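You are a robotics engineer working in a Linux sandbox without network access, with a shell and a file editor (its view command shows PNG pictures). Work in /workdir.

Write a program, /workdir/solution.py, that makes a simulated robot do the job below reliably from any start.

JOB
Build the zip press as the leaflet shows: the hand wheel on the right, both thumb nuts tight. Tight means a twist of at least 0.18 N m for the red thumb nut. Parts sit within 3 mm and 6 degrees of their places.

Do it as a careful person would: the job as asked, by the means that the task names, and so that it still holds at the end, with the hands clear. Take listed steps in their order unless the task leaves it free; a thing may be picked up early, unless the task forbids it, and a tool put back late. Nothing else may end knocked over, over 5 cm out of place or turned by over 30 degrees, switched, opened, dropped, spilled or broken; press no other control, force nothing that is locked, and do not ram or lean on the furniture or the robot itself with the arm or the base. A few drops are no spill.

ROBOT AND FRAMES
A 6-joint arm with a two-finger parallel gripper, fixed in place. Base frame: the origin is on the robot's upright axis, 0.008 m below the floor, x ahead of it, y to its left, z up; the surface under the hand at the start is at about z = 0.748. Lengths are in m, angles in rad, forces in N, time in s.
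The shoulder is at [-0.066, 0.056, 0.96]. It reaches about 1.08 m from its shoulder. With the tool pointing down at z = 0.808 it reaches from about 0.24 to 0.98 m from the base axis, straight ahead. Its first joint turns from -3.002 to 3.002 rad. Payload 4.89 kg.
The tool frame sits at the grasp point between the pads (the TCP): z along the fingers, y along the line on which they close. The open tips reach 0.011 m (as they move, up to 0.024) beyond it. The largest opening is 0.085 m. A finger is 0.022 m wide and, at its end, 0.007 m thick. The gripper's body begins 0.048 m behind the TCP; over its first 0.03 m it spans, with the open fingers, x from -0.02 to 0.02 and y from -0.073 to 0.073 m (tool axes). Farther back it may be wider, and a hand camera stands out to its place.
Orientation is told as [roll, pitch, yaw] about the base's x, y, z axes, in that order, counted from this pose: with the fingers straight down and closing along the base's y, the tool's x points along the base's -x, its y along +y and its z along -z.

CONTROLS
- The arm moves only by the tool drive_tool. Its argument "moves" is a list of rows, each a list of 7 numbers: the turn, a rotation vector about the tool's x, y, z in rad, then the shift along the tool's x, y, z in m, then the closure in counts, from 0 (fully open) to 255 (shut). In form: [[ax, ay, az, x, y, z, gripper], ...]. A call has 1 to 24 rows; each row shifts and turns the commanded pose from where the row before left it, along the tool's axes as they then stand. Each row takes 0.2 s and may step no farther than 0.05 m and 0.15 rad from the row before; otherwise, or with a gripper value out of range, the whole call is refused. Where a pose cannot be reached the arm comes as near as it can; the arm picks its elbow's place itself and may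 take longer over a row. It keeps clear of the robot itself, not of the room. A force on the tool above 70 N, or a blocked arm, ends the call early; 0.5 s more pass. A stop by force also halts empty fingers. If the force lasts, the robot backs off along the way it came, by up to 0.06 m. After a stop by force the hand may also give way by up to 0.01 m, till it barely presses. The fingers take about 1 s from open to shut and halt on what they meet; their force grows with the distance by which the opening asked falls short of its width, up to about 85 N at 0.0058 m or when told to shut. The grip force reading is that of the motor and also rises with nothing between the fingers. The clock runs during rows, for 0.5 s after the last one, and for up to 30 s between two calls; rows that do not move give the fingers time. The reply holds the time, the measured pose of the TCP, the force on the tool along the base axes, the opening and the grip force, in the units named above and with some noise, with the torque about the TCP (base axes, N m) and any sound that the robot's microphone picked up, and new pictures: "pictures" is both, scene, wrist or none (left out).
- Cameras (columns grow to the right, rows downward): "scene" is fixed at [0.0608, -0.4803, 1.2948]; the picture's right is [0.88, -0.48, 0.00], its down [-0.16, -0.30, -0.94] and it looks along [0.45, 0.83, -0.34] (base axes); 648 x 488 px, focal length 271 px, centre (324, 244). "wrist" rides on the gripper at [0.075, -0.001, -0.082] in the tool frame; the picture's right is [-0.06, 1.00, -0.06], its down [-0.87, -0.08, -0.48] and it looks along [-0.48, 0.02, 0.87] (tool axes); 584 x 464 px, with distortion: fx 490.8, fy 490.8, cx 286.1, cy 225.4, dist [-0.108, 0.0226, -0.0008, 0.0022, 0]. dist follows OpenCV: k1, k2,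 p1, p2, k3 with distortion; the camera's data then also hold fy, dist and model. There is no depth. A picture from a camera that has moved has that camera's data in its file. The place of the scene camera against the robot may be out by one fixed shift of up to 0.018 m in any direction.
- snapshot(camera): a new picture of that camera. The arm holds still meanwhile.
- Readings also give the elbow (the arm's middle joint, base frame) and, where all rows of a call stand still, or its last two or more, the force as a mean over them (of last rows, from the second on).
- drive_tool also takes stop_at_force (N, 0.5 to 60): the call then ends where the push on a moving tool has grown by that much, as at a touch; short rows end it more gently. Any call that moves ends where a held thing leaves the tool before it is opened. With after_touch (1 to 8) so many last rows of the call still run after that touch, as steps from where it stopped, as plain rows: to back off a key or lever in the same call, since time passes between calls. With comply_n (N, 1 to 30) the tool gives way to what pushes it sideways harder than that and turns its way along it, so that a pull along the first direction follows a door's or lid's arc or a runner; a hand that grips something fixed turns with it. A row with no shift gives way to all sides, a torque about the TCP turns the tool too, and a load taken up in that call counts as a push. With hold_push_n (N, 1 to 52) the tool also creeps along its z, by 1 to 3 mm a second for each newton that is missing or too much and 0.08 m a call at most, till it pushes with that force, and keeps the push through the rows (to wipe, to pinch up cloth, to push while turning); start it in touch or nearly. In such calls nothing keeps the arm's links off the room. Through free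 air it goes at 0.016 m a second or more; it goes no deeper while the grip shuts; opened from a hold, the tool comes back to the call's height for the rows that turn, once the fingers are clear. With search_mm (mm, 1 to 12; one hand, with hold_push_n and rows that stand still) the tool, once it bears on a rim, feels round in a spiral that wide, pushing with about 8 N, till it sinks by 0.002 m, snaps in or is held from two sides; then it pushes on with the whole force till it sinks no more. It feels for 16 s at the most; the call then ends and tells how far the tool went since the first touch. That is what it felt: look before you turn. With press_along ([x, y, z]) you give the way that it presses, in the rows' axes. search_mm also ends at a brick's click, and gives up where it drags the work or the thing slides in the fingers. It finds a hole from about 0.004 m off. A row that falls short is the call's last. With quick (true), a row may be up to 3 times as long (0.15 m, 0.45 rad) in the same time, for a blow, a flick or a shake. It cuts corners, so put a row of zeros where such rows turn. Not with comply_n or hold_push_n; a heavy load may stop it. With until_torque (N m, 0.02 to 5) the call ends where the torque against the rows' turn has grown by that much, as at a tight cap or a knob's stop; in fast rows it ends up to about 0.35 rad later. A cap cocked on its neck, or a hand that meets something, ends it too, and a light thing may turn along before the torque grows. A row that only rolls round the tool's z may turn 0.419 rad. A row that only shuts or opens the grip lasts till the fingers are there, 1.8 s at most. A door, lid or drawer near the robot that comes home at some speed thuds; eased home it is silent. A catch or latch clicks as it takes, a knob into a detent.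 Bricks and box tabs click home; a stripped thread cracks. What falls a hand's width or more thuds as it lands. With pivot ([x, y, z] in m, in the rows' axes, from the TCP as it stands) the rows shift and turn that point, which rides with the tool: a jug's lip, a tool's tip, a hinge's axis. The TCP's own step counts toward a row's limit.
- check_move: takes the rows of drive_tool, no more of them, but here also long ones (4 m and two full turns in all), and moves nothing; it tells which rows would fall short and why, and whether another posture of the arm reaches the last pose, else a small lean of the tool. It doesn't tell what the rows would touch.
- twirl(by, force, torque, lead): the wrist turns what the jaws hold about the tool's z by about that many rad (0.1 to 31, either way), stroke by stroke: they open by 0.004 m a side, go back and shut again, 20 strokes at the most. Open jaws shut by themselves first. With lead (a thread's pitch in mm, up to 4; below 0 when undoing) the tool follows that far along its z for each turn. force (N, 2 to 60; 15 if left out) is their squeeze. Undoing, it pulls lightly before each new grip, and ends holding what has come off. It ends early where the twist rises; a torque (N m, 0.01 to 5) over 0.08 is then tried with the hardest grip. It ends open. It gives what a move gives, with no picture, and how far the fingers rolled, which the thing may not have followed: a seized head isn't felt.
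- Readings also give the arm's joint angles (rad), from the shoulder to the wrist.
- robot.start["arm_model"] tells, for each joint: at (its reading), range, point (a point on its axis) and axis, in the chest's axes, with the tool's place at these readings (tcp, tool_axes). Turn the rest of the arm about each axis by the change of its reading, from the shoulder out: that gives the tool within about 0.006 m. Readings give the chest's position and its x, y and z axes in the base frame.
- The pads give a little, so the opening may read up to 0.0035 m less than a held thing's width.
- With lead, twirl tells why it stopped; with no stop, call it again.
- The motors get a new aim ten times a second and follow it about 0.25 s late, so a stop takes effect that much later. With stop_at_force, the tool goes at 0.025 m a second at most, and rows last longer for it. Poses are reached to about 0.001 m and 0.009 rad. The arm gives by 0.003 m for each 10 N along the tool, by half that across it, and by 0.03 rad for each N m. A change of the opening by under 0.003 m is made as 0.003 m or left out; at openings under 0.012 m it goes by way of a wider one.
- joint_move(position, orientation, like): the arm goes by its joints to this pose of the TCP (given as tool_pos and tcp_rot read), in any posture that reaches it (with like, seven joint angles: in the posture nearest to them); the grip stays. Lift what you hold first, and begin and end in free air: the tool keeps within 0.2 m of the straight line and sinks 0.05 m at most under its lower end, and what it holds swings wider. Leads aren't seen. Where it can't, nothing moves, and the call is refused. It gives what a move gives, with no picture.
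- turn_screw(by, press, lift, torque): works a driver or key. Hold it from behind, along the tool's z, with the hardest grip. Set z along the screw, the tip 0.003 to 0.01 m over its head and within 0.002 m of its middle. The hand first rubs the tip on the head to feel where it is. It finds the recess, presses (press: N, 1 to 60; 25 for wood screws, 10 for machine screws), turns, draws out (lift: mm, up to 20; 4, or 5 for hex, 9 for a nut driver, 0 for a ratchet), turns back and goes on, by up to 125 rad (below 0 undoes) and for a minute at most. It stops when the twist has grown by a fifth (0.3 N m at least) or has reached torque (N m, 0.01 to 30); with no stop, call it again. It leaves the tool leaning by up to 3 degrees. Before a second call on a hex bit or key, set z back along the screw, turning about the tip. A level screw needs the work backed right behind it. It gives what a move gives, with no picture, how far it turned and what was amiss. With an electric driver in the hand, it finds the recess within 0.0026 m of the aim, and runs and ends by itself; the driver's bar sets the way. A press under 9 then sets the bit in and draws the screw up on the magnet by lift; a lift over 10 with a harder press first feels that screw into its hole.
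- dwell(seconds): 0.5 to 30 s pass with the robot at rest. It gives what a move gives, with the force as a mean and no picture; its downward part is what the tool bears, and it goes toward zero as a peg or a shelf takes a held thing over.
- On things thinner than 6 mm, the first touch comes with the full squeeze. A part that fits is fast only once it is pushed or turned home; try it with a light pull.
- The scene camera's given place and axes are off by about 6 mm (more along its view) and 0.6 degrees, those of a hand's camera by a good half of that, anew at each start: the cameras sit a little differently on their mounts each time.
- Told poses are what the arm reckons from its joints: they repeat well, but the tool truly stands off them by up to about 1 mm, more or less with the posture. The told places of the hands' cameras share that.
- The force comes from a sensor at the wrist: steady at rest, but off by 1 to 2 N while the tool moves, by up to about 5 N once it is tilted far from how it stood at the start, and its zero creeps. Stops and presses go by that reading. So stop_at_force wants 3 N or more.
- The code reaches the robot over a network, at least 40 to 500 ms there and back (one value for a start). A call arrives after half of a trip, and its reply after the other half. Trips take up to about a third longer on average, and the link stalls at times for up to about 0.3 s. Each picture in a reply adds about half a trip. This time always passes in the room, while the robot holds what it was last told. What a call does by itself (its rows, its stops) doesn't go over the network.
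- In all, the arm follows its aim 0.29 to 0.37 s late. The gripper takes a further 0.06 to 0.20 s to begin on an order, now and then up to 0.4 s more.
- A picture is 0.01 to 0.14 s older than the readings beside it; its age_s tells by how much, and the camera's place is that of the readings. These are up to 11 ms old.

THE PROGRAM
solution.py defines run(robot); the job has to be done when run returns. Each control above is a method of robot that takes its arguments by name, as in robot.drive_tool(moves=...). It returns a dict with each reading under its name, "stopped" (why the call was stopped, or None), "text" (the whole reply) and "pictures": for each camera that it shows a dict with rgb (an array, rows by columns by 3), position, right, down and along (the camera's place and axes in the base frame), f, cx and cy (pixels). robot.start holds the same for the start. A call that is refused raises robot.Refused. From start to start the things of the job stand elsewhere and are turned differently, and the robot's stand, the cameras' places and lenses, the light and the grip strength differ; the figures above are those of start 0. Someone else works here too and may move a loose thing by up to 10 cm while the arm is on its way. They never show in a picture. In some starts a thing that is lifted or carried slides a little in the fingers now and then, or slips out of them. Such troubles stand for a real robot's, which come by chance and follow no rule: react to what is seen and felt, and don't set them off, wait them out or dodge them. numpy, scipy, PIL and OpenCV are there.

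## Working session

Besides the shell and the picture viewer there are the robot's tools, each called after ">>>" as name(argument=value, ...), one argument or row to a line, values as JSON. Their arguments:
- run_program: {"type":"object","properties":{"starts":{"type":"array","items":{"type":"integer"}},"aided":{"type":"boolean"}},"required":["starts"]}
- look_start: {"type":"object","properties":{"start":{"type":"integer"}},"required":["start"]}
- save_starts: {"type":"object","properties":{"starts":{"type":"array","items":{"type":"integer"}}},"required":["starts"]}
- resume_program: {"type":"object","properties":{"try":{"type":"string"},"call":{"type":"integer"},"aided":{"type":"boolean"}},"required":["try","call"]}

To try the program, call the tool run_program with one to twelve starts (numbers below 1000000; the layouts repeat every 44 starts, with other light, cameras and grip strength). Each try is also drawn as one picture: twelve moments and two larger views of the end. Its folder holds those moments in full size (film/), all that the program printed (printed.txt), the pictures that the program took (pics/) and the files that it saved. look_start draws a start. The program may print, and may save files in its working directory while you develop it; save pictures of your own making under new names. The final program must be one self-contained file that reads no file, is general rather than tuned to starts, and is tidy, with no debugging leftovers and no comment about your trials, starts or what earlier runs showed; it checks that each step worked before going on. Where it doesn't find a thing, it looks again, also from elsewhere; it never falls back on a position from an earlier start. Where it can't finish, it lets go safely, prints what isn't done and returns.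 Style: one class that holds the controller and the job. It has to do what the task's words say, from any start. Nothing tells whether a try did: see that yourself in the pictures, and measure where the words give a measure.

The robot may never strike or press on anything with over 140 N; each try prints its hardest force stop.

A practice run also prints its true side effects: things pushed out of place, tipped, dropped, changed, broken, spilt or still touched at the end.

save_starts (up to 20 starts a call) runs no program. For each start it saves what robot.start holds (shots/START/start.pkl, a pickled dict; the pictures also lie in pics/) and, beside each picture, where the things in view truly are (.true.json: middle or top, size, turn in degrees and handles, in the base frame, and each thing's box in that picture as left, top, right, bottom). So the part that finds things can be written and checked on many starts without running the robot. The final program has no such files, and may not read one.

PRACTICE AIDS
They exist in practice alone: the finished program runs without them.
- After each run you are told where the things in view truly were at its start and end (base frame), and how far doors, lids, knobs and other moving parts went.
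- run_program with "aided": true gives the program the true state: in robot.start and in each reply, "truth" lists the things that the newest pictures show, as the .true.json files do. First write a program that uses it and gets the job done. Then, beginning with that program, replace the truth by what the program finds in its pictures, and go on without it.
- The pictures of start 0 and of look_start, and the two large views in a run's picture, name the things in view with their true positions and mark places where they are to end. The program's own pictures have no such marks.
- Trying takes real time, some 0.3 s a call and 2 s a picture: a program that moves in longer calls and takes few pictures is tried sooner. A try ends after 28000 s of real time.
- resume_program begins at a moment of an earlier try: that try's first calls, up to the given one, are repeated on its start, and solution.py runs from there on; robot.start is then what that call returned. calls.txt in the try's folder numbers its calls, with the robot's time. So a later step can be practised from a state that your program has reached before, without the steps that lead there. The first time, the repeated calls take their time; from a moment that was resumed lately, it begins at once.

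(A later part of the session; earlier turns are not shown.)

View /tmp/s180.png

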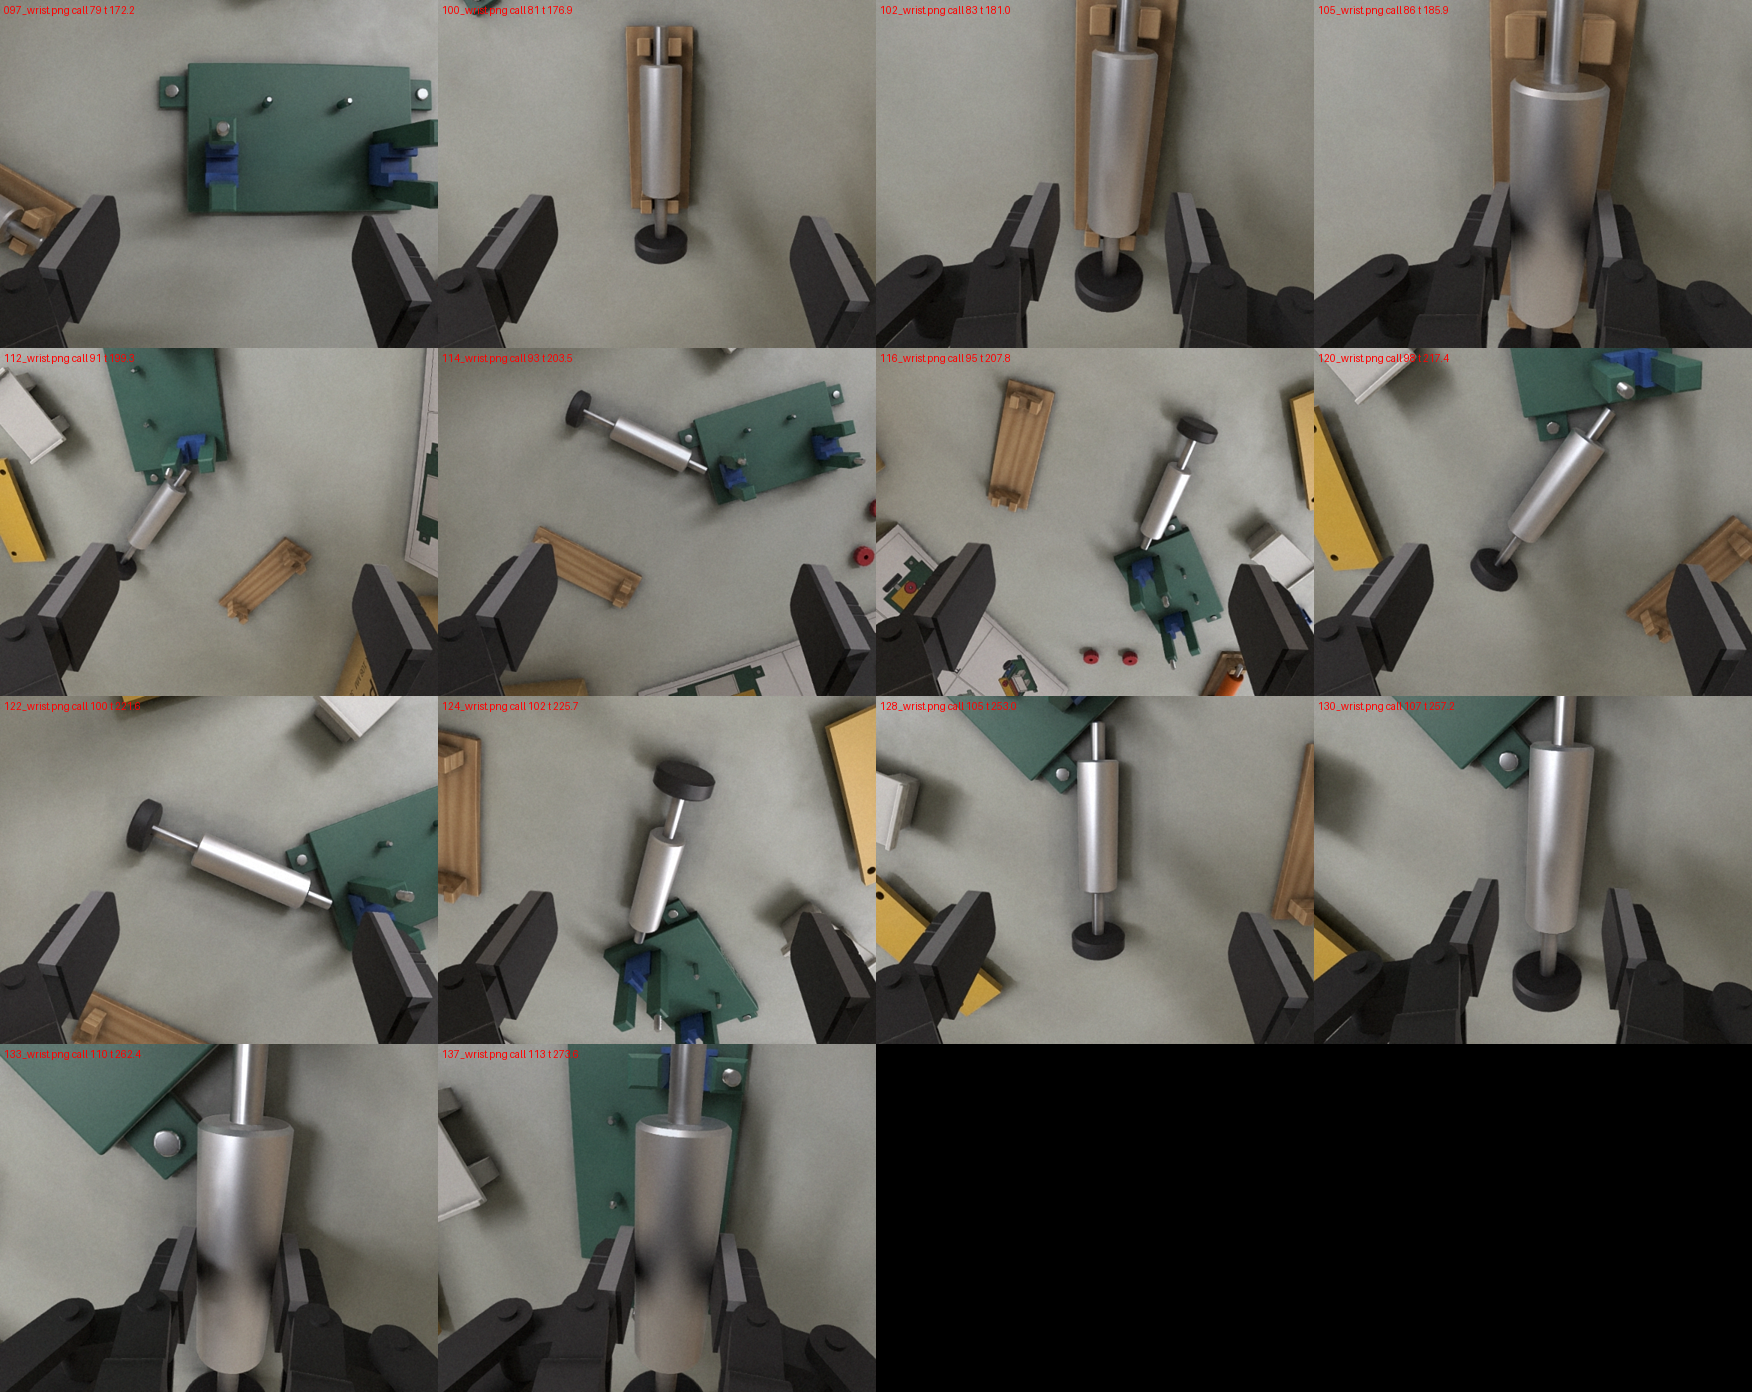

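View /tmp/m.png

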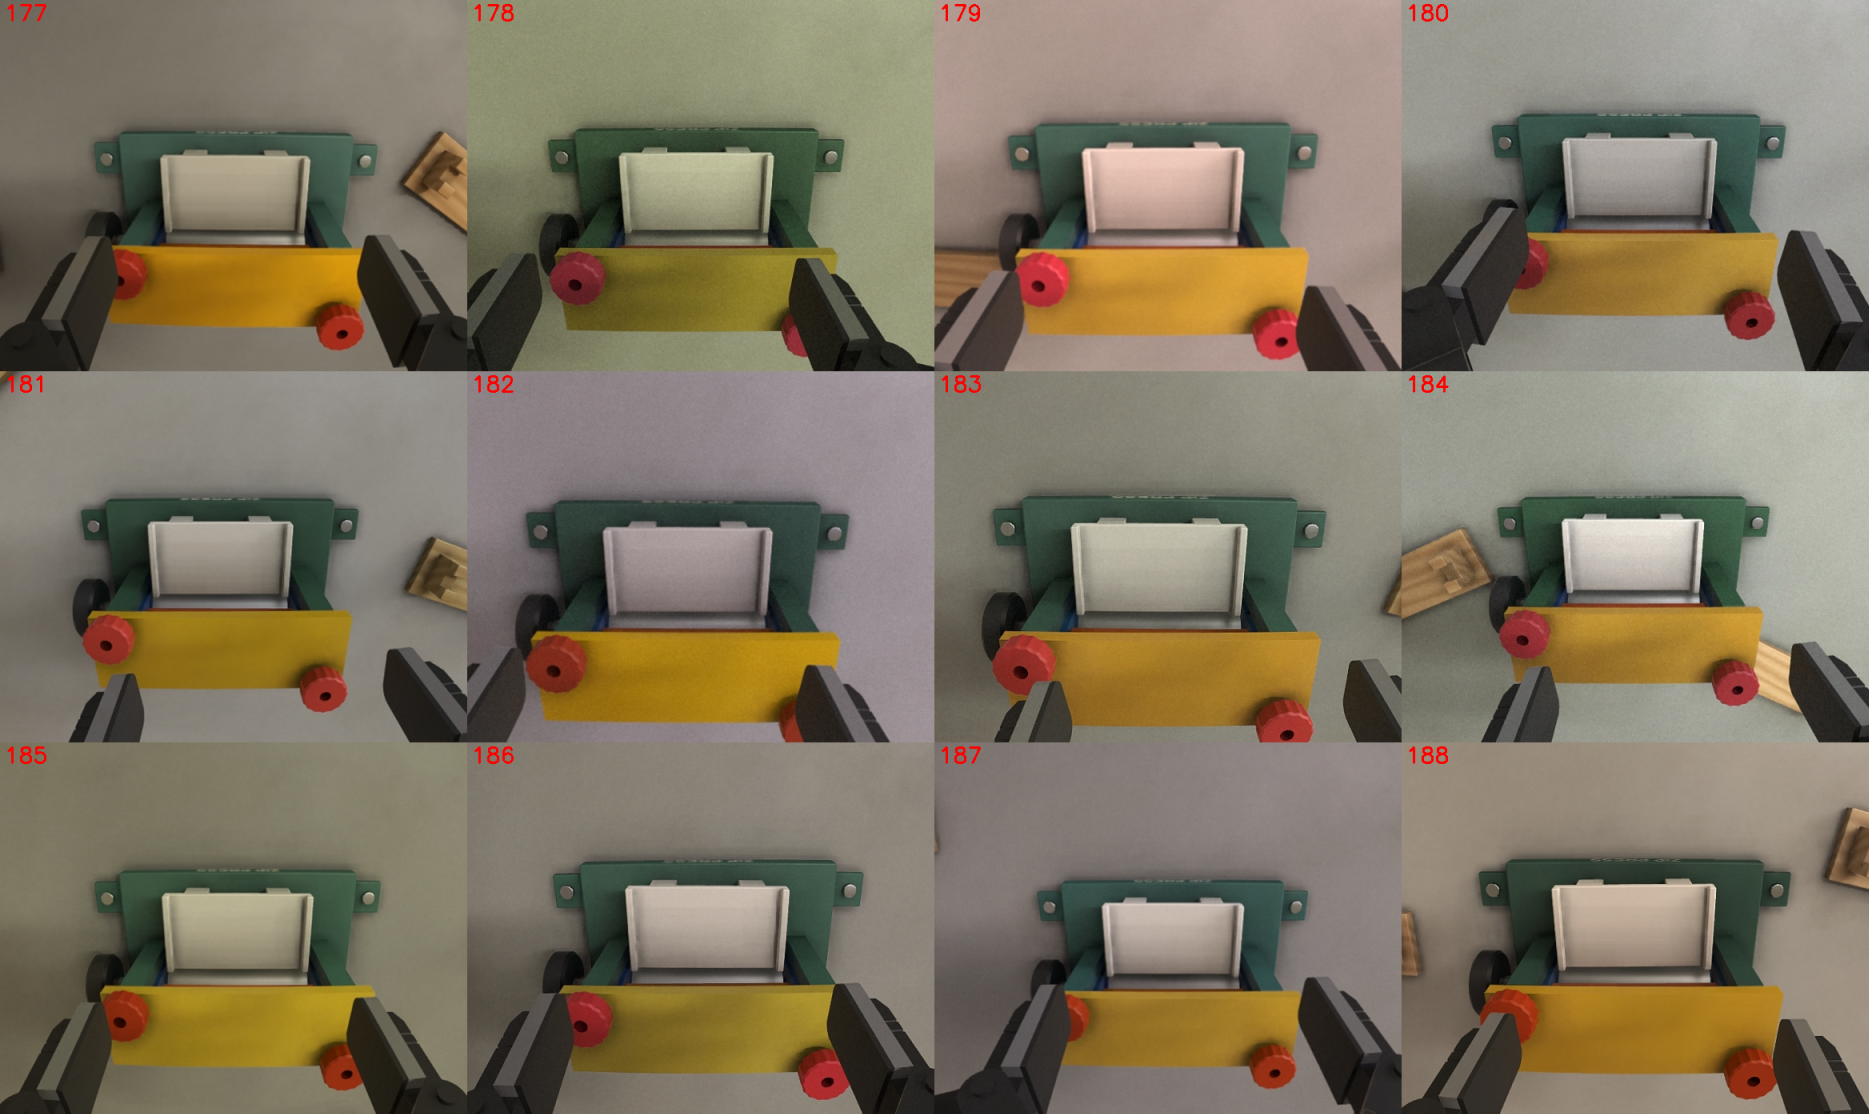

